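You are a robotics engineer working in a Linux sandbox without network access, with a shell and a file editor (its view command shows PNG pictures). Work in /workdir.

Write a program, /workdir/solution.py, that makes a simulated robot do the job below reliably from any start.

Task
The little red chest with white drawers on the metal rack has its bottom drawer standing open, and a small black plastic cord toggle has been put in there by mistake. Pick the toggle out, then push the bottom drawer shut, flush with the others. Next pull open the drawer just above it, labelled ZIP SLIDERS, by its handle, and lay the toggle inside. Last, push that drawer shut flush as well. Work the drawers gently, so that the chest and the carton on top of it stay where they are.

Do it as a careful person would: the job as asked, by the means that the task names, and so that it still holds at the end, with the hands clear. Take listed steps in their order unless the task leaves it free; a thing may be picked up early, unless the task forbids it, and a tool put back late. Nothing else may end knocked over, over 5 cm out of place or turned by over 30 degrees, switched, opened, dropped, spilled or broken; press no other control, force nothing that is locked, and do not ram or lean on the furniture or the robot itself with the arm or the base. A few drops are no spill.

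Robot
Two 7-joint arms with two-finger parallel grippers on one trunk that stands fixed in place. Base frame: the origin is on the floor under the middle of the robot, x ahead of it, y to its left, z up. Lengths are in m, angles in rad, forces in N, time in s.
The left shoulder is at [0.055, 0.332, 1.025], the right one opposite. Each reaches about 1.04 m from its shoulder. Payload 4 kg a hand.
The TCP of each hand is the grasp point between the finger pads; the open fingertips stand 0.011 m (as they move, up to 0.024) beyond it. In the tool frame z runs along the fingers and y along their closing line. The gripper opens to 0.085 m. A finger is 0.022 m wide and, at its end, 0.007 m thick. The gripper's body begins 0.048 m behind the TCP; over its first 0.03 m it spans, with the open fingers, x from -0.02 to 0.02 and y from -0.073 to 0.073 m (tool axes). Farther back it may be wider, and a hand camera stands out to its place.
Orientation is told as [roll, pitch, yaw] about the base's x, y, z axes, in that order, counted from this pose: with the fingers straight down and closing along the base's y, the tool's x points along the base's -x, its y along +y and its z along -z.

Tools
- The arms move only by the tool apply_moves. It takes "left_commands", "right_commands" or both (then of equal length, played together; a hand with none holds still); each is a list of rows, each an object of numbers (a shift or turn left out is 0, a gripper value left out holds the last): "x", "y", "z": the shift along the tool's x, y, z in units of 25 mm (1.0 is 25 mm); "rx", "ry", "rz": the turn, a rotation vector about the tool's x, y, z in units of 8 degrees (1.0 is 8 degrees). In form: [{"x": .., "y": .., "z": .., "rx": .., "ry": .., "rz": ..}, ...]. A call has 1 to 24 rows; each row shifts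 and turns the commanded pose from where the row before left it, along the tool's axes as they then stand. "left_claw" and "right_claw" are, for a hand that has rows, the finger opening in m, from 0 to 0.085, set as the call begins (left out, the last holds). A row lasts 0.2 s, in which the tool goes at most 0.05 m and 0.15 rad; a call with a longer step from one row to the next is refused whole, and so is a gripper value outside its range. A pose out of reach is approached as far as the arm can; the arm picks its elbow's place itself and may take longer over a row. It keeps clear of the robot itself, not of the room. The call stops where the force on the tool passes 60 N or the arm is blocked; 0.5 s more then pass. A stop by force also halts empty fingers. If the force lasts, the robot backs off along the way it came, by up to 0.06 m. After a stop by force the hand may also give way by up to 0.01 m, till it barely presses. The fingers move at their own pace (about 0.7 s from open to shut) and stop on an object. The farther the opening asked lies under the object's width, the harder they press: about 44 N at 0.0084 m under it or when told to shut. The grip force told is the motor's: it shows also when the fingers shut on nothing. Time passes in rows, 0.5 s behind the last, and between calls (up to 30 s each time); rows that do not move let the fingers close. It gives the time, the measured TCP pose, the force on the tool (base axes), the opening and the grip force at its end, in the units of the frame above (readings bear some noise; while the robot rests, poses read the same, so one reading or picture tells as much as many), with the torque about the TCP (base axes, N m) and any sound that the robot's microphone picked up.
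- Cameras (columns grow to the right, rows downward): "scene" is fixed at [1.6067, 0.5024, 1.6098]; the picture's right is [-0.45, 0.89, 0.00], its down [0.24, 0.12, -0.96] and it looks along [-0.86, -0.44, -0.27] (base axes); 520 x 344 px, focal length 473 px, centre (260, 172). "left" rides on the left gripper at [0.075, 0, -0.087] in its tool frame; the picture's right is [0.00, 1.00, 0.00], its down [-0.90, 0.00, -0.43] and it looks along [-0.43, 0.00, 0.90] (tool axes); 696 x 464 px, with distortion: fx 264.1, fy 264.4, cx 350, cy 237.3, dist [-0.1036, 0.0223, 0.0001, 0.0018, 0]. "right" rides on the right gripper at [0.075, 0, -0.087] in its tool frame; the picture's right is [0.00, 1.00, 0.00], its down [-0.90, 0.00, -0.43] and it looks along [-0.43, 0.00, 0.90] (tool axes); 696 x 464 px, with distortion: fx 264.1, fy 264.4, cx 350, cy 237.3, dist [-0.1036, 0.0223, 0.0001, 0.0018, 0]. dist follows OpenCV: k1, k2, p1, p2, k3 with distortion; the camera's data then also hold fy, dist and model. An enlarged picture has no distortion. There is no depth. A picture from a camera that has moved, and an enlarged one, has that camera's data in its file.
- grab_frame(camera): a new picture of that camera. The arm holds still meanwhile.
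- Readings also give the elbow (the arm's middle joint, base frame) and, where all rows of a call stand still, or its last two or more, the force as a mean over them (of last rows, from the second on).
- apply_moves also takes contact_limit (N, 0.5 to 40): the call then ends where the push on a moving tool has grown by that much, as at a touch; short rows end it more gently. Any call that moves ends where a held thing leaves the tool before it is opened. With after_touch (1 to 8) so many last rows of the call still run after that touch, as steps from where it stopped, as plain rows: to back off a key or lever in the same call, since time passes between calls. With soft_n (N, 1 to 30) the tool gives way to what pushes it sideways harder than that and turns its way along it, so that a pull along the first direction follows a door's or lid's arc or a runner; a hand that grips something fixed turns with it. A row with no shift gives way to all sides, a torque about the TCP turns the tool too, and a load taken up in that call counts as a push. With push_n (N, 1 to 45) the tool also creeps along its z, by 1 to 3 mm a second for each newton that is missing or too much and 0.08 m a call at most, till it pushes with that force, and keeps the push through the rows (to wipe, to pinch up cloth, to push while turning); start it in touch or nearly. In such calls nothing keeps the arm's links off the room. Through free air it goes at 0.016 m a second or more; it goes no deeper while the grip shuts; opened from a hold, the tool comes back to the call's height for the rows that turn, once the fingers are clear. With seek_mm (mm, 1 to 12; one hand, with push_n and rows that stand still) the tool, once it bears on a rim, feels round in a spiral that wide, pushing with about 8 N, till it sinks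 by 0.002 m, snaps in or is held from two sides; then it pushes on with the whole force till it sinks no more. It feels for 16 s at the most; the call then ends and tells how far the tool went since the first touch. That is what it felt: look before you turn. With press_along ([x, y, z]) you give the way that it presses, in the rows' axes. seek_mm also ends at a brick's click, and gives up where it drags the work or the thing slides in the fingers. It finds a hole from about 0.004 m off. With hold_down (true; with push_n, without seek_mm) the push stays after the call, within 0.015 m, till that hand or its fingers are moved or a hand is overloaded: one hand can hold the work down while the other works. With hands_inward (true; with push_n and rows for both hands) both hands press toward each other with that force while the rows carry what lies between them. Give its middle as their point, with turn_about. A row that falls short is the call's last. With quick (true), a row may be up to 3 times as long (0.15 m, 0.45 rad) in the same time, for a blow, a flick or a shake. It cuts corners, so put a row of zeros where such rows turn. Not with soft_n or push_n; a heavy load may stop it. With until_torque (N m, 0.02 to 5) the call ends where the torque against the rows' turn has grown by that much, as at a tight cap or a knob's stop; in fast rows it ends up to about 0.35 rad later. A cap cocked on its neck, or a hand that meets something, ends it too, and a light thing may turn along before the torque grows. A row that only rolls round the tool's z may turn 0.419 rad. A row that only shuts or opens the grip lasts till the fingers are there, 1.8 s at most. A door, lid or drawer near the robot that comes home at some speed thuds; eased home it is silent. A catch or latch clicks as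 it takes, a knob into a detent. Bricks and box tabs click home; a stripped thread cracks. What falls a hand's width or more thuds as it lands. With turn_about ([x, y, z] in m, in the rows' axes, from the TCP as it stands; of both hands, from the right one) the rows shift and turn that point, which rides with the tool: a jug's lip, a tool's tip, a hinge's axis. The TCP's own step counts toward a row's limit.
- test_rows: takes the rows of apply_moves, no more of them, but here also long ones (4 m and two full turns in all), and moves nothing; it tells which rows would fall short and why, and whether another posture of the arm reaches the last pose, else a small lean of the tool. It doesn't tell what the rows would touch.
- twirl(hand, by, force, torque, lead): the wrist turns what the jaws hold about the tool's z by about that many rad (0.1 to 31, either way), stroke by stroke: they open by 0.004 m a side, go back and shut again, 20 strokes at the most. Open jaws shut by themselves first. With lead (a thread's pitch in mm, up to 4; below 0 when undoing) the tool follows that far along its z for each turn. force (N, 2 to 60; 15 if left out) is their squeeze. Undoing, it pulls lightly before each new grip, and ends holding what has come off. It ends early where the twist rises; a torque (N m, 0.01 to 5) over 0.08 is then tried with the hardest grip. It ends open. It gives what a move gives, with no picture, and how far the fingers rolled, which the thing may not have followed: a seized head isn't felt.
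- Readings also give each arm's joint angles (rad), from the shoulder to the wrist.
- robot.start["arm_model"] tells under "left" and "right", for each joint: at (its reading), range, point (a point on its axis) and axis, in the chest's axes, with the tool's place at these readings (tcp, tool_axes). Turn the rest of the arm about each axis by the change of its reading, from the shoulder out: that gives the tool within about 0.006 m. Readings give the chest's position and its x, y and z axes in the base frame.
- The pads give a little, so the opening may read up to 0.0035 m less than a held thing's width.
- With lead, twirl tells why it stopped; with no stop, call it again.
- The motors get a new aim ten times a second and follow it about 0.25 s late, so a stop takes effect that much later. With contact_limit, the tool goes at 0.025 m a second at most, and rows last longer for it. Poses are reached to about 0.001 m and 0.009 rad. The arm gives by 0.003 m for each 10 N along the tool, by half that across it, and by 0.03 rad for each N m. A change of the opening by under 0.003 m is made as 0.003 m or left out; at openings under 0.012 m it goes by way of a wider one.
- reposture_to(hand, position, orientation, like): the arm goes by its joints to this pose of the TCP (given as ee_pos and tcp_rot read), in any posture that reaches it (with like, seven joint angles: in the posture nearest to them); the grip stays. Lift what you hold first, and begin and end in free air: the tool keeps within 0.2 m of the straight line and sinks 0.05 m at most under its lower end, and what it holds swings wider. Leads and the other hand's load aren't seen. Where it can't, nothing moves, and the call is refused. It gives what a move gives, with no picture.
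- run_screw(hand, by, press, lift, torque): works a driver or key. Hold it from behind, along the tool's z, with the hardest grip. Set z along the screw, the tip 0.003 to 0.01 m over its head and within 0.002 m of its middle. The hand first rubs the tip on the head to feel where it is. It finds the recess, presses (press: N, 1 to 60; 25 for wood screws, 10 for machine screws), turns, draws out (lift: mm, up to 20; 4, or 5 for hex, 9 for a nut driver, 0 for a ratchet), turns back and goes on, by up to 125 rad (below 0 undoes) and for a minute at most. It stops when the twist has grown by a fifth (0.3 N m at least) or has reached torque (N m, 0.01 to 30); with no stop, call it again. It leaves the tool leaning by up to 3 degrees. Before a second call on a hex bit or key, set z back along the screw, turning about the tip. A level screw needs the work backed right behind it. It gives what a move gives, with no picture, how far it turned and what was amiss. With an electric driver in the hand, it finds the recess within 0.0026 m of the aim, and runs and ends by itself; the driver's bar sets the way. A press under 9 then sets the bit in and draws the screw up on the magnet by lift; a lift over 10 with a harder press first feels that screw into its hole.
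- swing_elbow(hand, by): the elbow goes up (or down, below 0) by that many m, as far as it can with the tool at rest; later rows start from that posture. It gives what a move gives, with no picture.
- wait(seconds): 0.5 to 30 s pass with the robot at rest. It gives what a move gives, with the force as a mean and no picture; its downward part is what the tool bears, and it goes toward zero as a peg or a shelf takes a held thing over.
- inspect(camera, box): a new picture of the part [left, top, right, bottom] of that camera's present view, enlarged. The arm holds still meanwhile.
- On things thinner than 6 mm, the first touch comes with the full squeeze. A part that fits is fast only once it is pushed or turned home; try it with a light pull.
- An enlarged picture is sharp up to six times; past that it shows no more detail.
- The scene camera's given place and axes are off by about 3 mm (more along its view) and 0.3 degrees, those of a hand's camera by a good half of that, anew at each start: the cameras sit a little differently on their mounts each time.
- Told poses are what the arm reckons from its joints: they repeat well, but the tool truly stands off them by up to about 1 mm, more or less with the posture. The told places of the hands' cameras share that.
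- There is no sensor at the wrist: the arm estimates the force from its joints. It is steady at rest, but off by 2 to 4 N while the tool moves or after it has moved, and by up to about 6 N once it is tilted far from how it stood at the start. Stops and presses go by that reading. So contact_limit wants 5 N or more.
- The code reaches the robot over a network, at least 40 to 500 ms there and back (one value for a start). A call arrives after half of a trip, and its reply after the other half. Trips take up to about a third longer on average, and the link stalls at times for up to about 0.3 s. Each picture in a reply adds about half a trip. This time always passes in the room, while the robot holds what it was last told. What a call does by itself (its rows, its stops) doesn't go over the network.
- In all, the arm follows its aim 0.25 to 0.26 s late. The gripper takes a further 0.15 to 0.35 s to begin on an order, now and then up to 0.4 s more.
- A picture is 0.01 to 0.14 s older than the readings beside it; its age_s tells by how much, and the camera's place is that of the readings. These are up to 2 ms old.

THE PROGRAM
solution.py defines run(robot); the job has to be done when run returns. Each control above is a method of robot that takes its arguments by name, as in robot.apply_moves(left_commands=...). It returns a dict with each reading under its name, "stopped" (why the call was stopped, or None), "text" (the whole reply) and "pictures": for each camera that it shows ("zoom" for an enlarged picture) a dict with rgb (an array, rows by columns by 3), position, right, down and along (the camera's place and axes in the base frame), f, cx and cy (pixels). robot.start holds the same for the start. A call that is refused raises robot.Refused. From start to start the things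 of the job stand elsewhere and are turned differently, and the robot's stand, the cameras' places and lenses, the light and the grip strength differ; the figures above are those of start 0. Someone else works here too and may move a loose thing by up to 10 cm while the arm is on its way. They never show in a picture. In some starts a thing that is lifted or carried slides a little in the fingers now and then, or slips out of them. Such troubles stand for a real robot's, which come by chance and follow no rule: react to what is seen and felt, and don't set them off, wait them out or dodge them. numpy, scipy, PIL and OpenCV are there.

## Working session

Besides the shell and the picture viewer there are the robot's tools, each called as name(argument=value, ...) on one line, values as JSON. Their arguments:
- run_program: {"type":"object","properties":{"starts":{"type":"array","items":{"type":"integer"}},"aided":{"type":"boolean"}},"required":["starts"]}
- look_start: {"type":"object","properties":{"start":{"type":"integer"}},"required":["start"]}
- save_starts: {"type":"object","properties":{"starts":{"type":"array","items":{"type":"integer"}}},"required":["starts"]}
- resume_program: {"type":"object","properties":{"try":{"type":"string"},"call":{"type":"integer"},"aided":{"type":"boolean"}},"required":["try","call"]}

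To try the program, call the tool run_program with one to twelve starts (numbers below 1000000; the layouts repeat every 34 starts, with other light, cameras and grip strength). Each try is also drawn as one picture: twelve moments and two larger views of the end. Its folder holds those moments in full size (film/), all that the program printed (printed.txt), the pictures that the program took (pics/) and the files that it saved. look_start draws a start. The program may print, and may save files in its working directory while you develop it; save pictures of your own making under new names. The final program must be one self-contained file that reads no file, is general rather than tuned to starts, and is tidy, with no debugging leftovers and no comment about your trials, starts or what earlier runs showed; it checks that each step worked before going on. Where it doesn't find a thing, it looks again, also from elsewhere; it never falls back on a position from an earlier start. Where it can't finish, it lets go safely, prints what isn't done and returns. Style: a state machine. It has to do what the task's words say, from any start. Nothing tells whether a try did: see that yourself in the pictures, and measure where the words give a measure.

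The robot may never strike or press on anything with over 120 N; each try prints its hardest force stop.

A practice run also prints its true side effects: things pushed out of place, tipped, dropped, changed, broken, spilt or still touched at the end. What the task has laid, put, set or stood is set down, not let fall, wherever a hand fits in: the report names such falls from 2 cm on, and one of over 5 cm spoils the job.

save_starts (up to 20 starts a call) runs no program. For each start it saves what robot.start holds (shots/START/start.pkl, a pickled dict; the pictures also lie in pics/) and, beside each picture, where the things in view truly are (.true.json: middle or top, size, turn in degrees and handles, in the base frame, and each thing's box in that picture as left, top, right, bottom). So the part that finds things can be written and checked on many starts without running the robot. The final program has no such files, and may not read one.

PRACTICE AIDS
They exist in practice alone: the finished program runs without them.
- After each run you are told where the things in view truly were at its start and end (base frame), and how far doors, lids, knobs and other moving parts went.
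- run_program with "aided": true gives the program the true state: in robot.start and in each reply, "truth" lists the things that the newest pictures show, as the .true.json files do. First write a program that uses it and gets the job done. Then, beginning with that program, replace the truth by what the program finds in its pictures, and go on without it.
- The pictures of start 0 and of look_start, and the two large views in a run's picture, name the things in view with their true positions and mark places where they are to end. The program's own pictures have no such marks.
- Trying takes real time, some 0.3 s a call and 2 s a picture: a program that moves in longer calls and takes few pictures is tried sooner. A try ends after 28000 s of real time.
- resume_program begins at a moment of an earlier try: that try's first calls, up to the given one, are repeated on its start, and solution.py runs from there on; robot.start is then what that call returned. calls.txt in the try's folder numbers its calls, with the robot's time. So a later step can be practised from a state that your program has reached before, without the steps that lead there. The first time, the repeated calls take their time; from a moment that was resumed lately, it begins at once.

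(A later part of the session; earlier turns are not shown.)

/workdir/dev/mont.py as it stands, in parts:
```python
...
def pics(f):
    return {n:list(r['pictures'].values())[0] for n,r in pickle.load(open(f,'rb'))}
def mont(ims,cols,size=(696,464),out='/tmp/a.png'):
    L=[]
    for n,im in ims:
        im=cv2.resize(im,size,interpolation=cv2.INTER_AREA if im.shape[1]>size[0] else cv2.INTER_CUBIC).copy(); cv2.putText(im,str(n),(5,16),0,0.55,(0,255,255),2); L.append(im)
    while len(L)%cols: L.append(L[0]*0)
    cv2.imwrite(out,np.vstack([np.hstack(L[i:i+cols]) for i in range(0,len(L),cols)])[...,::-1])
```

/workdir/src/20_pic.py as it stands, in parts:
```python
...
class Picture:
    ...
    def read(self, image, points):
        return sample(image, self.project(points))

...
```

```bash
cd /workdir && ls -la . src dev runs && cat src/10_head.py src/20_pic.py src/25_edges.py
```

```text
.:
total 40
drwxr-xr-x  8 agent agent 4096 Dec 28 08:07 .
drwxr-xr-x 22 root  root  4096 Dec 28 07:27 ..
drwxr-xr-x  2 agent agent 4096 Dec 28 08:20 dev
drwxr-xr-x  2 agent agent 4096 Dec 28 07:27 pics
drwxr-xr-x  6 agent agent 4096 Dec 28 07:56 runs
drwxr-xr-x 56 agent agent 4096 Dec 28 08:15 shots
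-rw-r--r--  1 agent agent 5761 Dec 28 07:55 solution.py
drwxr-xr-x  2 agent agent 4096 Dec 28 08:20 src
drwxr-xr-x  3 agent agent 4096 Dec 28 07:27 start0

dev:
total 52
drwxr-xr-x 2 agent agent 4096 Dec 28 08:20 .
drwxr-xr-x 8 agent agent 4096 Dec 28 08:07 ..
-rw-r--r-- 1 agent agent 1747 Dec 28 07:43 base.py
-rw-r--r-- 1 agent agent  680 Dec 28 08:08 draw.py
-rw-r--r-- 1 agent agent  270 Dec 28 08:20 env.py
-rw-r--r-- 1 agent agent 2244 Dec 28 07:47 ex1.py
-rw-r--r-- 1 agent agent 1728 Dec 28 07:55 ex2.py
-rw-r--r-- 1 agent agent  874 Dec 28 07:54 exlib.py
-rw-r--r-- 1 agent agent 1412 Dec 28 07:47 kin.py
-rw-r--r-- 1 agent agent  527 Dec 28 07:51 mont.py
-rw-r--r-- 1 agent agent  927 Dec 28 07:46 ortho.py
-rw-r--r-- 1 agent agent  799 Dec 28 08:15 t_scene.py
-rw-r--r-- 1 agent agent  561 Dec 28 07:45 truth.py

runs:
total 24
drwxr-xr-x 6 agent agent 4096 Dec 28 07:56 .
drwxr-xr-x 8 agent agent 4096 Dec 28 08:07 ..
drwxr-xr-x 4 agent agent 4096 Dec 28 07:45 003_start0
drwxr-xr-x 4 agent agent 4096 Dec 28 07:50 004_start0
drwxr-xr-x 4 agent agent 4096 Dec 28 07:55 005_start9
drwxr-xr-x 4 agent agent 4096 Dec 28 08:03 006_start9

src:
total 44
drwxr-xr-x 2 agent agent  4096 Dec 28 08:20 .
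drwxr-xr-x 8 agent agent  4096 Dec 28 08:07 ..
-rw-r--r-- 1 agent agent  4350 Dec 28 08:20 10_head.py
-rw-r--r-- 1 agent agent  2694 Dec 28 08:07 20_pic.py
-rw-r--r-- 1 agent agent  2847 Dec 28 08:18 25_edges.py
-rw-r--r-- 1 agent agent  3844 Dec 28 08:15 30_chest.py
-rw-r--r-- 1 agent agent 10806 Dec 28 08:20 50_arm.py
-rw-r--r-- 1 agent agent  2958 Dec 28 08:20 60_plans.py
"""Move the cord toggle from the open bottom drawer of the red chest to the drawer above it.

The right hand does the work.  It needs empty fingers for the handle, so the toggle
rests on the wooden table while the drawers are changed over.  The chest slides under
less force than the arm can feel, so every push and pull is measured in pictures.

Chest frame: the origin is the middle of the chest's foot, u runs along its front,
v out of its front, z up.  Lengths are in m, angles in rad unless they say degrees.
"""
import functools
from collections import namedtuple

import cv2
import numpy as np
from scipy.ndimage import distance_transform_edt
from scipy.optimize import least_squares, minimize
from scipy.spatial.transform import Rotation

# The chest and its drawers.
HALF_WIDTH, FRONT, HEIGHT = 0.104, 0.085, 0.240
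RAIL, PITCH = 0.008, 0.058                  # the red frame's bars; from drawer to drawer
INNER_HALF_WIDTH, WALL = 0.092, 0.003
FLOOR_Z, RIM_Z = 0.013, 0.053               # heights in the bottom drawer
TAB_Z, TAB_HALF_WIDTH, TAB_DEPTH, TAB_THICKNESS = 0.021, 0.016, 0.022, 0.006
LABEL_Z = 0.038
TRAVEL = 0.128
BOTTOM, SLIDERS = 0, 1
SHELF_HEIGHT = 1.08                         # nominal; the close pictures correct it
TABLE_HEIGHT = 0.75                         # nominal; a touch corrects it

# The toggle is a small cylinder.
TOGGLE_RADIUS, TOGGLE_LENGTH = 0.006, 0.022

# The gripper.
OPEN = 0.085
PAD_HALF_WIDTH, PAD_THICKNESS, PAD_LENGTH = 0.011, 0.007, 0.0375
HAND_DOWN = np.diag([-1.0, 1.0, -1.0])
UP = np.array([0.0, 0.0, 1.0])


class GiveUp(Exception):
    """The job cannot be carried on."""


# ---------------------------------------------------------------- geometry

def unit(vector):
    vector = np.asarray(vector, float)
    return vector / np.linalg.norm(vector)


def turn(axis, angle):
    return Rotation.from_euler(axis, angle).as_matrix()


def grid(*axes):
    """All combinations of the given values, one to a row."""
    return np.stack(np.meshgrid(*axes, indexing="ij"), -1).reshape(-1, len(axes)).astype(float)


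class Pose(namedtuple("Pose", "position axes")):
    """A place and its axes (as columns); it also serves as a frame for other things."""

    @classmethod
    def level(cls, x, y, z, yaw):
        return cls(np.array([x, y, z], float), turn("z", yaw))

    @property
    def yaw(self):
        return np.arctan2(self.axes[1, 0], self.axes[0, 0])

    def to_base(self, points):
        return np.asarray(points, float) @ self.axes.T + self.position

    def to_local(self, points):
        return (np.asarray(points, float) - self.position) @ self.axes

    def carry(self, pose):
        """A pose given in this frame, told in the base frame."""
        return Pose(self.to_base(pose.position), self.axes @ pose.axes)

    def inverse(self):
        return Pose(-self.position @ self.axes, self.axes.T)

    def shifted(self, shift):
        return Pose(self.position + shift, self.axes)

    def backed(self, distance):
        """This pose of the hand, drawn back along its fingers."""
        return self.shifted(-distance * self.axes[:, 2])

    def towards(self, other, share):
        spin = Rotation.from_matrix(self.axes.T @ other.axes).as_rotvec()
        return Pose(self.position + share * (other.position - self.position),
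                    self.axes @ Rotation.from_rotvec(share * spin).as_matrix())

    def apart(self, other):
        """The distance and the angle to another pose."""
        return (np.linalg.norm(other.position - self.position),
                Rotation.from_matrix(self.axes.T @ other.axes).magnitude())


def hand_axes(tilt, yaw=0.0, roll=0.0, lean=0.0):
    """Tool axes from angles in degrees.

    The fingers rise by `tilt` from straight down toward -v, with the camera on top;
    `yaw` swings them toward +u, `roll` turns the hand about them, and `lean` tips
    the closing line out of level.
    """
    upright = np.array([[0.0, -1.0, 0.0], [-1.0, 0.0, 0.0], [0.0, 0.0, -1.0]])
    angles = np.radians([yaw, tilt, lean, roll])
    return (turn("z", angles[0]) @ upright @ turn("y", angles[1])
            @ turn("x", angles[2]) @ turn("z", angles[3]))


def fingertip(opening):
    """How far the fingertips stand beyond the TCP; they swing on 57.5 mm links."""
    return np.sqrt(0.0575 ** 2 - (opening / 2 - 0.0055) ** 2) - 0.033


# ---------------------------------------------------------------- pictures

class Picture:
    """An image together with its camera."""

    def __init__(self, data, shift=(0.0, 0.0, 0.0)):
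        self.rgb = np.asarray(data["rgb"], np.float32)
        axes = np.column_stack([data["right"], data["down"], data["along"]])
        self.camera = Pose(np.asarray(data["position"]) + shift, axes)
        self.focal = np.array([data["f"], data.get("fy", data["f"])])
        self.centre = np.array([data["cx"], data["cy"]]) - 0.5
        self.distortion = data.get("dist", np.zeros(5))

    def project(self, points):
        """Pixels of base-frame points; NaN for those out of the lens's field."""
        local = self.camera.to_local(points)
        depth = np.where(local[..., 2] > 0.02, local[..., 2], np.nan)
        x, y = local[..., 0] / depth, local[..., 1] / depth
        k1, k2, p1, p2, k3 = self.distortion
        r2 = x * x + y * y
        gain = np.where(r2 < 4.0, 1 + r2 * (k1 + r2 * (k2 + r2 * k3)), np.nan)
        bent = np.stack([x * gain + 2 * p1 * x * y + p2 * (r2 + 2 * x * x),
                         y * gain + 2 * p2 * x * y + p1 * (r2 + 2 * y * y)], -1)
        return bent * self.focal + self.centre

    def read(self, image, points):
        return sample(image, self.project(points))

    def box_around(self, point, radius):
        """The pixel box about a point, for an enlarged picture; None if out of view."""
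        pixel = self.project(point)
        size = np.array(self.rgb.shape[1::-1])
        half = self.focal[0] * radius / np.linalg.norm(point - self.camera.position)
        half = np.minimum(half * size / size[1], size / 2 - 1)
        if not np.all((pixel > 0) & (pixel < size)):
            return None
        pixel = np.clip(pixel, half, size - half)
        return [int(v) for v in (*(pixel - half), *(pixel + half))]

    def brightness(self):
        return self.rgb.mean(axis=2)

    def redness(self):
        """Near 1 on red, 0 on white, grey and black."""
        red, green, blue = cv2.split(self.rgb)
        return np.clip((red - np.maximum(green, blue)) / (red + 15), 0, 1)


def sample(image, pixels):
    """Values of a one-channel image between its pixels; NaN outside."""
    height, width = image.shape
    x, y = pixels[..., 0], pixels[..., 1]
    inside = (x >= 0) & (x < width - 1) & (y >= 0) & (y < height - 1)
    x, y = np.where(inside, x, 0), np.where(inside, y, 0)
    i, j = y.astype(int), x.astype(int)
    a, b = y - i, x - j
    value = ((1 - a) * ((1 - b) * image[i, j] + b * image[i, j + 1])
             + a * ((1 - b) * image[i + 1, j] + b * image[i + 1, j + 1]))
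    return np.where(inside, value, np.nan)


def edge_samples(start, end, outward, count):
    """Rows of (point, direction along the edge, direction off the surface) for one edge."""
    points = np.linspace(start, end, count)
    along = unit(np.subtract(end, start))
    return np.stack(np.broadcast_arrays(points, along, np.asarray(outward, float)), 1)


def seek_edges(picture, image, frame, edges, reach, contrast):
    """Where the image falls most steeply across the edges, within `reach` pixels of them.

    Gives the pixels that were found (NaN for none) and the edges' normals in the picture.
    """
    points, along, outward = edges[:, 0], edges[:, 1], edges[:, 2]
    pixels, ahead, beyond = (picture.project(frame.to_base(points + 0.001 * step))
                             for step in (0, along, outward))
    tangent = (ahead - pixels) / np.linalg.norm(ahead - pixels, axis=1, keepdims=True)
    normal = tangent[:, ::-1] * [1, -1]
    normal *= np.sign(((beyond - pixels) * normal).sum(axis=1, keepdims=True))
    offsets = np.arange(-reach - 1, reach + 1.01, 0.25)
    line = pixels[:, None] + offsets[:, None] * normal[:, None]
    profile = np.mean([sample(image, line + k * tangent[:, None]) for k in (-1, 0, 1)], axis=0)
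    fall = np.nan_to_num(profile[:, :-8] - profile[:, 8:])
    offsets = offsets[4:-4]
    peak = fall.argmax(axis=1)
    height = fall.max(axis=1)
    weight = np.clip(fall - 0.6 * height[:, None], 0, None) * (abs(offsets - offsets[peak, None]) < 2)
    middle = (weight * offsets).sum(axis=1) / (weight.sum(axis=1) + 1e-9)
    middle[(height < contrast) | (peak == 0) | (peak == len(offsets) - 1)] = np.nan
    return pixels + middle[:, None] * normal, normal


def fit_edges(views, edges, place, spread, reaches, contrast):
    """Fit the frame `place(values)` so that its edges lie on those in the views.

    Views are (picture, image) pairs; `spread` tells how far each value may be from 0.
    Gives the values and the share of the edges in view that then fit.
    """
    values = np.zeros(len(spread))
    for reach in reaches:
        found = [seek_edges(*view, place(values), edges, reach, contrast) for view in views]

        def misses(trial):
            points = place(trial).to_base(edges[:, 0])
            return np.concatenate([((picture.project(points) - pixels) * normal).sum(axis=1)
                                   for (picture, _), (pixels, normal) in zip(views, found)])

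        values = least_squares(lambda trial: np.append(np.nan_to_num(misses(trial)), trial / spread),
                               values, x_scale=spread, loss="cauchy", f_scale=reach / 4).x
    points = place(values).to_base(edges[:, 0])
    in_view = sum(np.isfinite(picture.read(image, points)).sum() for picture, image in views)
    return values, (np.nan_to_num(abs(misses(values)), nan=9.0) < 1.0).sum() / max(in_view, len(edges) / 2)
```

```bash
cd /workdir && cat src/30_chest.py src/50_arm.py src/60_plans.py
```

```text
# ---------------------------------------------------------------- finding the chest

def chest_patches():
    """Spots on the chest, as (points, outward normal, weight of red, weight of white)."""
    across = np.linspace(-0.075, 0.075, 4)
    heights = np.linspace(0.03, 0.21, 4)
    depths = np.linspace(-0.06, 0.06, 3)
    post = HALF_WIDTH - RAIL / 2
    return [
        (grid([-post, post], [FRONT], heights), (0, 1, 0), 1.0, 0.0),
        (grid(across, [FRONT], RAIL / 2 + PITCH * np.arange(1, 5)), (0, 1, 0), 1.0, 0.0),
        (grid([-0.08, -0.055, 0.055, 0.08], [FRONT], 0.031 + PITCH * np.arange(1, 4)),
         (0, 1, 0), -1.0, 1.0),
        (grid([HALF_WIDTH], depths, heights[1:]), (1, 0, 0), 0.3, 0.0),
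        (grid([-HALF_WIDTH], depths, heights[1:]), (-1, 0, 0), 0.3, 0.0),
        (grid(across, FRONT + np.array([0.03, 0.06, 0.09]), [RIM_Z - 0.01]), (0, 0, 1), -1.0, 0.7),
        (grid([-0.125, 0.125], [FRONT + 0.04], heights[:1]), (0, 0, 1), -0.5, 0.0),
        (grid(across, [0.0, 0.05], [HEIGHT + 0.05]), (0, 0, 1), -1.0, 0.0),
    ]


def chest_likeness(picture, red, white, places):
    """How much each of the places (rows of x, y, yaw) looks like the chest."""
    cos, sin = np.cos(places[:, 2:]), np.sin(places[:, 2:])

    def turned(u, v, z):
        return np.stack(np.broadcast_arrays(cos * u - sin * v, sin * u + cos * v, z), -1)

    foot = np.column_stack([places[:, :2], np.full(len(places), SHELF_HEIGHT)])[:, None]
    score = np.zeros(len(places))
    for points, normal, red_weight, white_weight in chest_patches():
        spots = foot + turned(*points.T)
        sight = picture.camera.position - spots.mean(axis=1)
        facing = (turned(*normal)[:, 0] * sight).sum(axis=1) / np.linalg.norm(sight, axis=1)
        values = np.nan_to_num(picture.read(red_weight * red + white_weight * white, spots))
        score += np.clip(8 * facing - 0.5, 0, 1) * values.mean(axis=1)
    return score


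def search_chest(picture, places, step):
    """The likeliest pose of the chest among or near the given places, and its score."""
    red = np.clip((picture.redness() - 0.2) / 0.4, 0, 1)
    value = picture.rgb.max(axis=2)
    grey = np.clip(2.0 - 5.0 * (value - picture.rgb.min(axis=2)) / (value + 10), 0, 1)
    white = grey * np.clip(value / np.percentile(value, 90), 0, 1) ** 2
    distance = np.linalg.norm([*places[:, :2].mean(axis=0), SHELF_HEIGHT] - picture.camera.position)
    while True:
        blur = max(0.4, 0.25 * step * picture.focal[0] / distance)
        maps = [cv2.GaussianBlur(image, (0, 0), blur) for image in (red, white)]
        scores = np.concatenate([chest_likeness(picture, *maps, part)
                                 for part in np.array_split(places, len(places) // 5000 + 1)])
        order = np.argsort(-scores)
        if step < 0.002:
            x, y, yaw = places[order[0]]
            return Pose.level(x, y, SHELF_HEIGHT, yaw), scores[order[0]]
        kept = places[order[:400 if step > 0.008 else 60]]
        step /= 2
        nudges = step * grid([-1, 0, 1], [-1, 0, 1], [-8, 0, 8])
        places = np.unique(np.round(kept[:, None] + nudges, 5).reshape(-1, 3), axis=0)


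def places_within_reach(picture, shoulder):
    """Places where something red shows and a chest would face the shoulder."""
    span = np.arange(-1.0, 1.0, 0.02)
    places = grid(shoulder[0] + span, shoulder[1] + span, np.arange(-np.pi, np.pi, 0.16))
    away = shoulder[:2] - places[:, :2]
    ahead = away[:, 1] * np.cos(places[:, 2]) - away[:, 0] * np.sin(places[:, 2])
    distance = np.linalg.norm(away, axis=1)
    places = places[(ahead > FRONT) & (distance > 0.22) & (distance < 1.0)]
    middles = np.column_stack([places[:, :2], np.full(len(places), SHELF_HEIGHT + HEIGHT / 2)])
    return places[picture.read(cv2.dilate(picture.redness(), np.ones((41, 41))), middles) > 0.4]

# ---------------------------------------------------------------- the arm and the room

def box_outline(xs, ys, zs, spacing):
    """Points along the twelve edges of a box."""
    ends = (xs, ys, zs)
    parts = []
    for k, (low, high) in enumerate(ends):
        line = np.linspace(low, high, int(abs(high - low) / spacing) + 2)
        parts.append(grid(*[line if i == k else ends[i] for i in range(3)]))
    return np.vstack(parts)


@functools.lru_cache(maxsize=None)
def gripper_parts(opening):
    """The gripper's convex parts in the tool frame, each as points on its outline."""
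    gap, tip = opening / 2, fingertip(opening)
    knuckle = 0.063 + 0.13 * opening
    finger = [
        box_outline((-PAD_HALF_WIDTH, PAD_HALF_WIDTH), (gap, gap + PAD_THICKNESS),
                    (tip - PAD_LENGTH, tip), 0.006),
        box_outline((-0.0075, 0.0075), (gap + 0.007, gap + 0.013), (tip - 0.036, tip - 0.007), 0.012),
        box_outline((-0.0135, 0.0135), (gap, gap + 0.018), (tip - 0.05, tip - 0.036), 0.012),
        np.vstack([grid([-0.0135, 0.0135], [y], [z]) for y, z in np.linspace(
            (gap + 0.032, tip - 0.042), (knuckle, -0.068), 7)] + [grid([-0.0135, 0.0135], [gap], [-0.04])]),
        np.vstack([grid([-0.0195, 0.0195], [y, y + 0.012], [z]) for y, z in np.linspace(
            (gap, tip - 0.06), (0.008, -0.082), 4)]),
    ]
    ring = np.radians(np.arange(0, 360, 20))
    body = [
        box_outline((-0.014, 0.014), (-0.043, 0.043), (-0.10, -0.06), 0.02),
        np.vstack([np.column_stack([0.04 * np.cos(ring), 0.04 * np.sin(ring), np.full(len(ring), z)])
                   for z in np.arange(-0.099, -0.2, -0.02)]),
        box_outline((0.068, 0.099), (-0.014, 0.014), (-0.114, -0.08), 0.015),     # hand camera
        box_outline((0.035, 0.079), (-0.049, 0.049), (-0.164, -0.136), 0.025),    # wrist module
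        box_outline((-0.056, -0.03), (-0.02, 0.02), (-0.121, -0.081), 0.015),     # connector
    ]
    return finger + [part * [1, -1, 1] for part in finger] + body


@functools.lru_cache(maxsize=None)
def gripper_points(opening):
    return np.vstack(gripper_parts(opening))


class Room:
    """Obstacles, as groups of boxes that each stand square in some frame."""

    def __init__(self, *groups):
        self.groups = [(frame, np.array(boxes, float)) for frame, boxes in groups]

    def __add__(self, other):
        return Room(*self.groups, *other.groups)

    def distance(self, points):
        """From each point to the nearest obstacle; below 0 inside of one."""
        nearest = np.full(np.shape(points)[:-1], np.inf)
        for frame, boxes in self.groups:
            local = frame.to_local(points)[..., None, :]
            beyond = np.maximum(boxes[..., 0] - local, local - boxes[..., 1])
            gaps = np.linalg.norm(np.maximum(beyond, 0), axis=-1) + np.minimum(beyond.max(axis=-1), 0)
            nearest = np.minimum(nearest, gaps.min(axis=-1))
        return nearest


BASE = Pose(np.zeros(3), np.eye(3))
ANY = (-3.0, 3.0)
ROBOT_BODY = Room((BASE, [((-0.05, 0.03), (-0.035, 0.035), (0.0, 1.7)),      # mast
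                          ((-0.09, 0.07), (-0.08, 0.08), (1.48, 1.7)),       # its head
                          ((-0.2, 0.2), (0.24, 0.8), (0.0, 1.7)),            # left arm, stowed
                          ((-0.2, 0.4), (0.45, 0.8), (1.08, 1.7))]))
LOW_THINGS = Room((BASE, [(ANY, ANY, (-1.0, 0.88))]))                        # table, chairs
UNSEEN_SIDE = Room((BASE, [(ANY, (-3.0, -0.42), ANY), ((0.15, 3.0), (-3.0, -0.28), (0.0, 1.14))]))


def chest_room(chest, shoulder, level=None, out=0.0):
    """The chest with one drawer standing `out`, and all the space that its rack may take."""
    rack = np.clip(chest.to_local(shoulder)[1] - 0.10, 0.10, 0.19)
    outer, face = INNER_HALF_WIDTH + WALL, FRONT + out
    tab = (-TAB_HALF_WIDTH, TAB_HALF_WIDTH)
    boxes = [((-3.0, -0.15), (-3.0, rack), ANY),                  # posts and the next bay
             ((-3.0, -outer), (-3.0, FRONT), ANY),
             ((-3.0, -HALF_WIDTH), (-3.0, 0.10), ANY),
             ((outer, 3.0), (-3.0, FRONT), ANY),
             (ANY, (-3.0, rack), (-3.0, 0.0)),                    # the shelf and all below it
             (ANY, (-3.0, rack), (0.415, 3.0))]                   # the shelf above
    if level is None:
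        boxes.append((ANY, (-3.0, FRONT), ANY))
    else:
        base = level * PITCH
        walls = (base + RAIL, base + RIM_Z)
        boxes += [(ANY, (-3.0, FRONT), (base + PITCH, 3.0)),
                  (ANY, (-3.0, FRONT), (-3.0, base + RAIL)),
                  ((-outer, outer), (-3.0, face), (base + RAIL, base + FLOOR_Z)),
                  ((-outer - 0.004, -INNER_HALF_WIDTH), (-3.0, face), walls),
                  ((INNER_HALF_WIDTH, outer + 0.004), (-3.0, face), walls),
                  ((-outer, outer), (face - WALL, face), walls)]
    for k in range(4):
        root, middle = (face if k == level else FRONT), k * PITCH + TAB_Z
        boxes.append((tab, (root, root + TAB_DEPTH),
                      (middle - TAB_THICKNESS / 2, middle + TAB_THICKNESS / 2)))
    return Room((chest, boxes))


class Kinematics:
    """One arm's joints, built from the model that the robot gives at the start."""

    def __init__(self, start, side):
        model = start["arm_model"][side]
        trunk = Pose(np.array(start["chest position"]), np.array(start["chest axes"]).T)
        self.rest = np.array(model["at"])
        self.low, self.high = np.array(model["range"]).T
        self.points = trunk.to_base(model["point"])
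        self.axes = np.array([unit(trunk.axes @ axis) for axis in model["axis"]])
        tool_axes = Rotation.from_matrix(trunk.axes @ np.array(model["tool_axes"]).T).as_matrix()
        self.tool = Pose(trunk.to_base(model["tcp"]), tool_axes)
        self.shoulder = self.points[1]
        self.wrist = self.tool.to_local(self.points[5])

    def forward(self, joints):
        """The tool's pose, and each joint's point and axis."""
        spins = Rotation.from_rotvec(self.axes * (joints - self.rest)[:, None]).as_matrix()
        rotation, shift = np.eye(3), np.zeros(3)
        points, axes = np.empty((7, 3)), np.empty((7, 3))
        for i in range(7):
            points[i], axes[i] = rotation @ self.points[i] + shift, rotation @ self.axes[i]
            rotation = rotation @ spins[i]
            shift = points[i] - rotation @ self.points[i]
        return Pose(shift, rotation).carry(self.tool), points, axes

    def within_reach(self, pose):
        return 0.27 < np.linalg.norm(pose.to_base(self.wrist) - self.shoulder) < 0.718

    def solve(self, pose, joints):
        """The joint angles near the given ones that reach the pose, or None."""
        low, high = self.low + 0.1, self.high - 0.1
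        for _ in range(30):
            now, points, axes = self.forward(joints)
            error = np.append(pose.position - now.position,
                              0.3 * cv2.Rodrigues(pose.axes @ now.axes.T)[0])
            if error @ error < 1e-7:
                return joints
            jacobian = np.hstack([np.cross(axes, now.position - points), 0.3 * axes])
            step = jacobian @ np.linalg.solve(jacobian.T @ jacobian + 1e-4 * np.eye(6), error)
            joints = np.clip(joints + step * min(1.0, 0.5 / abs(step).max()), low, high)
        return None

    def link_clearance(self, joints, room):
        _, points, _ = self.forward(joints)
        hand = points[6] + 0.3 * (points[5] - points[6])
        spine = np.vstack([np.linspace(points[2], points[3], 5), np.linspace(points[3], points[5], 7),
                           np.linspace(points[5], hand, 4)])
        return room.distance(spine).min() - 0.058

    def clearance(self, joints, opening, room):
        hand = self.forward(joints)[0].to_base(gripper_points(opening))
        return min(self.link_clearance(joints, room), room.distance(hand).min())

    def slack(self, joints):
        return np.minimum(joints - self.low, self.high - joints).min()

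    def follow(self, joints, poses):
        """The postures along straight moves through the poses, or None where they fail."""
        track = [joints]
        for first, second in zip(poses, poses[1:]):
            distance, angle = first.apart(second)
            for share in np.linspace(0, 1, int(max(distance / 0.04, angle / 0.15)) + 2)[1:]:
                track.append(self.solve(first.towards(second, share), track[-1]))
                if track[-1] is None:
                    return None
        return track

    def posture_for(self, poses, room, now):
        """A good posture at the first pose from which straight moves reach the others."""
        if not all(map(self.within_reach, poses)):
            return None
        wrist = poses[0].to_base(self.wrist) - self.shoulder
        bearing = np.arctan2(wrist[1], wrist[0])
        seeds = [now] + [np.array([bearing + 0.7 * swing, 0.6, swing, 1.3, bend, 1.5, roll])
                         for swing in (0.0, 0.8, 1.5, -0.8) for bend in (0.0, 1.0, -1.0)
                         for roll in (-1.5, 1.5)]
        best, best_cost = None, np.inf
        for seed in seeds:
            joints = self.solve(poses[0], seed)
            track = None if joints is None else self.follow(joints, poses)
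            if track is None:
                continue
            clear = min(self.link_clearance(q, room + ROBOT_BODY) for q in track)
            cost = (0.1 * np.linalg.norm(joints - now) + 10 * max(0.08 - clear, 0)
                    + 2 * max(0.45 - min(map(self.slack, track)), 0) + 0.3 * abs(joints[1] - 0.6))
            if clear > 0.02 and cost < best_cost:
                best, best_cost = joints, cost
        return best

    def route(self, first, last, opening, room):
        """Postures that lead from one to another through free air, or None."""
        room = room + ROBOT_BODY + LOW_THINGS
        ends = [self.clearance(q, opening, room) for q in (first, last)]

        def free(a, b):
            for q in np.linspace(a, b, int(abs(b - a).max() / 0.04) + 3)[1:-1]:
                needed = min(0.03, *(clear - 0.002 + 0.02 * abs(q - end).max()
                                     for clear, end in zip(ends, (first, last))))
                if self.clearance(q, opening, room) < needed:
                    return False
            return True

        if free(first, last):
            return [last]
        random = np.random.default_rng(0)
        vias = (first + random.uniform(0, 1, (400, 1)) * (last - first)
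                + random.normal(size=(400, 7)) * np.linspace(0.1, 0.7, 400)[:, None])
        for via in np.clip(vias, self.low + 0.15, self.high - 0.15):
            if self.clearance(via, opening, room) > 0.04 and free(first, via) and free(via, last):
                return [via, last]
        return None


# ---------------------------------------------------------------- choosing poses

CAMERA_MOUNT = np.array([0.075, 0.0, -0.087])
CAMERA_DIP = 25.5                           # degrees between the fingers and the camera's view


def view_pose(frame, target, distance, dip, yaw):
    """A pose of the hand whose camera looks at a target, `dip` degrees below level.

    The target shows a little above the picture's middle, clear of the fingers.
    """
    sight = hand_axes(90 - dip, yaw)[:, 2]
    axes = hand_axes(90 - dip + CAMERA_DIP - 10, yaw)
    return frame.carry(Pose(np.asarray(target) - distance * sight - axes @ CAMERA_MOUNT, axes))


def hand_clearance(pose, opening, room):
    return room.distance(pose.to_base(gripper_points(opening))).min()


Grasp = namedtuple("Grasp", "pose opening width sure worth")


def toggle_grasps(toggle, room):
    """Ways to take a lying toggle (a frame with x along its axis), the best first.

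    The fingers close across it or end to end, with their lowest corners just off the
    ground.  Tilted or askew, they hold it less surely.
    """
    depth = TOGGLE_RADIUS - 0.001
    grasps = []
    for quarter, skew, tilt in grid(range(4), [0, -12, 12, -25, 25, -38, 38], range(-40, 61, 10)):
        length, breadth = TOGGLE_LENGTH, 2 * TOGGLE_RADIUS
        width, side = (length, breadth) if quarter % 2 == 0 else (breadth, length)
        span = width * np.cos(np.radians(skew)) + 0.8 * side * abs(np.sin(np.radians(skew)))
        axes = hand_axes(tilt, 90 * quarter + skew)
        slope = np.tan(np.radians(abs(tilt))) + 1e-6
        corner = np.array([-np.copysign(PAD_HALF_WIDTH, tilt), 0.0, fingertip(width)])
        ahead = np.copysign(1, tilt) * unit(axes[:, 0] * [1, 1, 0])
        before, behind = min(depth / slope, 2 * PAD_HALF_WIDTH), depth * slope
        middle = -depth * UP - (before - behind) / 2 * ahead - axes @ corner
        for play in (0.014, 0.008):
            opening = round(span + play, 3)
            shifts = grid([0, -0.004, 0.004], [0, -0.3 * play, 0.3 * play])
            poses = [toggle.carry(Pose(middle + a * ahead + b * axes[:, 1], axes)) for a, b in shifts]
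            outline = gripper_points(opening) @ poses[0].axes.T
            outline = outline[room.distance(outline + poses[0].position) < 0.02]
            clear = np.full(len(poses), 0.02)
            if len(outline):
                clear = room.distance(np.array([p.position for p in poses])[:, None] + outline).min(axis=1)
            for pose, (a, b), gap in zip(poses, shifts, clear):
                doubt = abs(skew) / 25 + (abs(tilt) / 45) ** 2 + 100 * abs(a) + 0.1 * (width == length)
                worth = (1.5 * min(gap, 0.008) / 0.008 - doubt + 60 * (play / 2 - abs(b))
                         - 2 * (gap < 0.0025))
                if gap > 0.001:
                    grasps.append(Grasp(pose, opening, width, doubt < 1.15, worth))
    return sorted(grasps, key=lambda grasp: -grasp.worth)
```

```bash
cd /workdir && cat dev/truth.py dev/env.py dev/draw.py dev/mont.py; cat /tmp/t.py; nproc; free -g
```

```text
import pickle,numpy as np,json
def load(i):
    s=pickle.load(open(f'/workdir/shots/{i}/start.pkl','rb'))
    T={}
    for c in ['scene','right','left']:
        for t in json.load(open(f'/workdir/shots/{i}/pics/000_{c}.true.json'))['things']:
            n=t['name']
            if n=='cut bundle': n+=str(t['centre'][2])
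            T.setdefault(n,t)
    d=T['zip teeth drawer']; ax=np.array(d['axis'],float); ax/=np.linalg.norm(ax)
    c=np.array(d['centre'])-ax*(d['now']+0.006); c[2]=0
    U=np.array([ax[1],-ax[0],0])
    return s,T,c,np.c_[U,ax,[0,0,1]]
import sys,time,os,glob; sys.path.insert(0,'/workdir/dev')
from truth import *
for f in sorted(glob.glob('/workdir/src/*.py')): exec(compile(open(f).read(),f,'exec'))
exec(open('/workdir/dev/draw.py').read())
np.set_printoptions(precision=3,suppress=True,linewidth=200)
def draw_chest(p,pose,im,col,scale=1,out=0.12):
    segs=[]
    for u in (-0.104,0.104):
        segs+=[((u,0.085,0),(u,0.085,0.24)),((u,-0.085,0.24),(u,0.085,0.24)),((u,-0.085,0),(u,0.085,0))]
    for k in range(5): segs.append(((-0.104,0.085,0.004+0.058*k),(0.104,0.085,0.004+0.058*k)))
    if out:
        v=0.085+out
        segs+=[((-0.0945,0.085,0.053),(-0.0945,v,0.053)),((0.0945,0.085,0.053),(0.0945,v,0.053)),((-0.0945,v,0.053),(0.0945,v,0.053))]
    for a,b in segs:
        px=(p.project(pose.to_base(np.linspace(a,b,8)))+0.5)*scale-0.5
        px=px[~np.isnan(px[:,0])]
        if len(px)>1: cv2.polylines(im,[np.int32(px*16)],False,col,1,cv2.LINE_AA,4)
    return im
import sys,pickle,numpy as np,cv2
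def pics(f):
    return {n:list(r['pictures'].values())[0] for n,r in pickle.load(open(f,'rb'))}
def mont(ims,cols,size=(696,464),out='/tmp/a.png'):
    L=[]
    for n,im in ims:
        im=cv2.resize(im,size,interpolation=cv2.INTER_AREA if im.shape[1]>size[0] else cv2.INTER_CUBIC).copy(); cv2.putText(im,str(n),(5,16),0,0.55,(0,255,255),2); L.append(im)
    while len(L)%cols: L.append(L[0]*0)
    cv2.imwrite(out,np.vstack([np.hstack(L[i:i+cols]) for i in range(0,len(L),cols)])[...,::-1])
exec(open('/workdir/dev/env.py').read())
def tri(obs):
    M=np.zeros((3,3));b=np.zeros(3)
    for p,px in obs:
        d=unit(p['right']*(px[0]-p['cx'])+p['down']*(px[1]-p['cy'])+p['along']*p['f']);N=np.eye(3)-np.outer(d,d);M+=N;b+=N@p['position']
    return np.linalg.solve(M,b)
sc=lambda i:load(i)[0]['pictures']['scene']
print('mast foot',tri([(sc(0),(338,271)),(sc(2),(370,150)),(sc(4),(281,287))]),'head',tri([(sc(0),(340,62)),(sc(4),(276,25)),(sc(9),(334,26))]))
def no_floor(room):
    fr,b=room.groups[0]; return Room((fr,np.delete(b,[4,7,8],0)))
for i in range(34):
    s,T,c,A=load(i); K=Kinematics(s,'right'); chest=Pose(c+[0,0,1.08],A)
    if 'cord toggle' not in T: continue
    t0=time.time()
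    tg=T['cord toggle']; tog=Pose.level(*tg['centre'],np.radians(tg['yaw']+90))
    room=chest_room(chest,K.shoulder,0,0.12)
    G=toggle_grasps(tog,no_floor(room)); t1=time.time()
    now=np.array([1.2,0.5,0.9,1.4,0.8,1.4,-1.6]); tried={}
    for n,g in enumerate(G):
        key=g.pose.axes.round(2).tobytes()
        if key in tried: continue
        tried[key]=1
        q=K.posture_for([g.pose.backed(0.08),g.pose],room,now)
        if q is not None: break
    else: print(i,'NONE',len(G)); continue
    L=chest.inverse().carry(g.pose); z=L.axes[:,2]
    print(i,chest.to_local(tog.position)[:2],'n',n,len(tried),'tilt %.0f az %.0f camv %.1f'%(np.degrees(np.arccos(-z[2])),np.degrees(np.arctan2(z[0],-z[1])),L.axes[1,0]),g.opening,g.width,g.sure,'w %.2f clr %.4f'%(g.worth,hand_clearance(g.pose,g.opening,no_floor(room))),q.round(1),'%.1f %.1f'%(t1-t0,time.time()-t1))
2
               total        used        free      shared  buff/cache   available
Mem:               3           0           3           0           0           3
Swap:              0           0           0
```

View /workdir/start0/pics/000_scene.png

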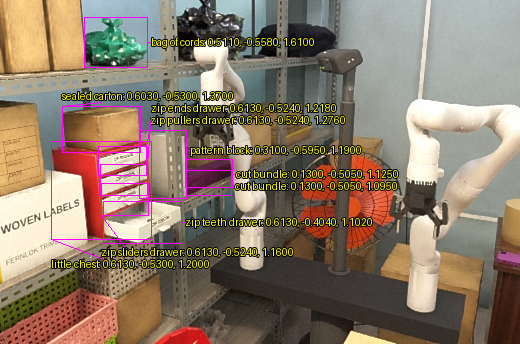

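```bash
cd /workdir && python -c "
exec(open('dev/mont.py').read())
P=pics('runs/004_start0/ex.pkl'); print(list(P)); print({k:v['rgb'].shape for k,v in P.items()})
mont([(k,v['rgb']) for k,v in P.items()][:6],2)
"; cat dev/ex1.py dev/exlib.py dev/base.py
```

```text
['a', 'ah', 'at', 'as', 'b', 'bh', 'bt', 'bs', 'top', 'toph', 'topt', 'tops', 'c', 'ch', 'ct', 'cs', 'box', 'boxh', 'boxs']
{'a': (464, 696, 3), 'ah': (460, 696, 3), 'at': (460, 696, 3), 'as': (344, 520, 3), 'b': (464, 696, 3), 'bh': (460, 696, 3), 'bt': (460, 696, 3), 'bs': (344, 520, 3), 'top': (464, 696, 3), 'toph': (460, 696, 3), 'topt': (460, 696, 3), 'tops': (344, 520, 3), 'c': (464, 696, 3), 'ch': (460, 696, 3), 'ct': (460, 696, 3), 'cs': (344, 520, 3), 'box': (464, 696, 3), 'boxh': (460, 696, 3), 'boxs': (344, 520, 3)}
def look(a,K,p,R,qs=None):
    rng=np.random.default_rng(0); best=None
    q0=np.array(a.last['right_joint angles'])
    for k in range(40):
        q=K.ik(p,R,np.array([0.3,0.6,0.3,1.2,0.3,1.7,-1.5])+rng.normal(size=7)*0.5)
        if q is None: continue
        e=K.fk(q)[2][3]
        cost=np.abs(q-q0).sum()*0.05+max(0,-0.25-e[1])*20+np.maximum(0,0.2-np.minimum(q-K.lo,K.hi-q)).sum()*5+(q[1]<0)*3
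        if best is None or cost<best[0]: best=(cost,q)
    q=best[1]
    a.last=a.r.reposture_to(hand='right',position=list(map(float,p)),orientation=list(map(float,R2rpy(R))),like=list(map(float,q)))
    print('rep',np.round(q,2),a.last['right_joint angles'],a.last['stopped'],a.last['t'])
def ori(tilt,yaw,up=1):
    t=np.radians(tilt); Z=Rot.from_euler('z',yaw,degrees=True).as_matrix()
    return Z@tool([0,-np.sin(t),-np.cos(t)],up*np.array([0,-np.cos(t),np.sin(t)]))
def run(robot):
    T={t['name']:t for t in robot.start['truth']}
    d=T['zip teeth drawer']; c=np.array(d['centre'])-[0,0.126,0]; c[2]=0; S=[]
    def keep(r,name):
        S.append((name,r)); return r
    a=Arm(robot);K=Kin(robot.start)
    p,R=a.pose()
    r=a.go(p+[0.02,0.15,0],R)
    first=True
    for name,pos,tilt,yaw in [('a',[-0.10,0.30,1.25],70,35),('b',[-0.03,0.22,1.24],45,20),('top',[0,0.19,1.20],25,0),('c',[-0.06,0.20,1.17],85,35),('box',[0.10,0.2,1.33],70,40)]:
        if first: look(a,K,c+pos,ori(tilt,yaw)); print(a.last['text'])
        else:
            if name=='c': a.go(c+[-0.06,0.25,1.22],ori(60,20))
            if name=='box': a.go(c+[-0.06,0.25,1.25],ori(70,35))
            a.go(c+pos,ori(tilt,yaw))
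        first=False
        pic=keep(robot.grab_frame(camera='right'),name)['pictures']['right']
        for nm,P,h in [('h',c+[0,0.099,1.159],45),('t',np.array([0.582,-0.387,1.099]),40)]:
            px=project(pic,P)[0]
            if 60<px[0]<630 and 50<px[1]<410:
                keep(robot.inspect(camera='right',box=[int(px[0]-1.5*h),int(px[1]-h),int(px[0]+1.5*h),int(px[1]+h)]),name+nm)
        px=project(robot.start['pictures']['scene'],a.pose()[0]-0.08*a.pose()[1][:,2])[0]
        keep(robot.inspect(camera='scene',box=[int(px[0]-60),int(px[1]-40),int(px[0]+60),int(px[1]+40)]),name+'s')
    pickle.dump(S,open('ex.pkl','wb'))
def look(a,K,p,R,qs=None):
    rng=np.random.default_rng(0); best=None
    q0=np.array(a.last['right_joint angles'])
    for k in range(40):
        q=K.ik(p,R,np.array([0.3,0.6,0.3,1.2,0.3,1.7,-1.5])+rng.normal(size=7)*0.5)
        if q is None: continue
        e=K.fk(q)[2][3]
        cost=np.abs(q-q0).sum()*0.05+max(0,-0.25-e[1])*20+np.maximum(0,0.2-np.minimum(q-K.lo,K.hi-q)).sum()*5+(q[1]<0)*3
        if best is None or cost<best[0]: best=(cost,q)
    q=best[1]
    a.last=a.r.reposture_to(hand='right',position=list(map(float,p)),orientation=list(map(float,R2rpy(R))),like=list(map(float,q)))
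    print('rep',np.round(q,2),a.last['right_joint angles'],a.last['stopped'],a.last['t'])
def ori(tilt,yaw,up=1):
    t=np.radians(tilt); Z=Rot.from_euler('z',yaw,degrees=True).as_matrix()
    return Z@tool([0,-np.sin(t),-np.cos(t)],up*np.array([0,-np.cos(t),np.sin(t)]))
import numpy as np, cv2, pickle
from scipy.spatial.transform import Rotation as Rot
R0=np.diag([-1.,1.,-1.])
def rpy2R(r): return Rot.from_euler('xyz',r).as_matrix()@R0
def R2rpy(R): return Rot.from_matrix(R@R0.T).as_euler('xyz')
def unit(v):
    v=np.asarray(v,float); return v/np.linalg.norm(v)
def project(p,P):
    P=np.atleast_2d(P)-p['position']
    z=P@p['along']; x=P@p['right']/z; y=P@p['down']/z
    if 'dist' in p:
        k1,k2,p1,p2,k3=p['dist']; r2=x*x+y*y; g=1+k1*r2+k2*r2*r2+k3*r2**3
        x,y=x*g+2*p1*x*y+p2*(r2+2*x*x), y*g+p1*(r2+2*y*y)+2*p2*x*y
    return np.c_[p['f']*x+p['cx'],p.get('fy',p['f'])*y+p['cy']]
def rows_to(p0,Ra,p1,Rb,step=0.04,turn=0.13):
    rv=Rot.from_matrix(Ra.T@Rb).as_rotvec()
    n=max(1,int(np.ceil(max(np.linalg.norm(p1-p0)/step,np.linalg.norm(rv)/turn))))
    rows=[];R=Ra.copy();dR=Rot.from_rotvec(rv/n).as_matrix()
    for i in range(n):
        d=R.T@(p1-p0)/n/0.025; r=rv/n/np.radians(8)
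        rows.append(dict(zip(['x','y','z','rx','ry','rz'],map(float,[*d,*r]))));R=R@dR
    return rows
class Arm:
    def __init__(s,robot): s.r=robot; s.last=robot.start
    def pose(s): return np.array(s.last['right_ee_pos']),rpy2R(s.last['right_tcp_rot'])
    def go(s,p,R,step=0.04,**kw):
        rows=rows_to(*s.pose(),np.array(p),R,step)
        for i in range(0,len(rows),24):
            s.last=s.r.apply_moves(right_commands=rows[i:i+24],**kw)
        q,Q=s.pose()
        print('go',np.round(p,4),'err',np.round(q-p,4),np.round(Rot.from_matrix(Q@R.T).as_rotvec(),3),s.last['stopped'],s.last['right_joint angles'],s.last['right_elbow'],s.last['right_ft_force'],s.last['t'])
        return s.last
def tool(z,x):
    z=unit(z); x=np.array(x,float); x=unit(x-z*(x@z)); return np.c_[x,np.cross(z,x),z]
```

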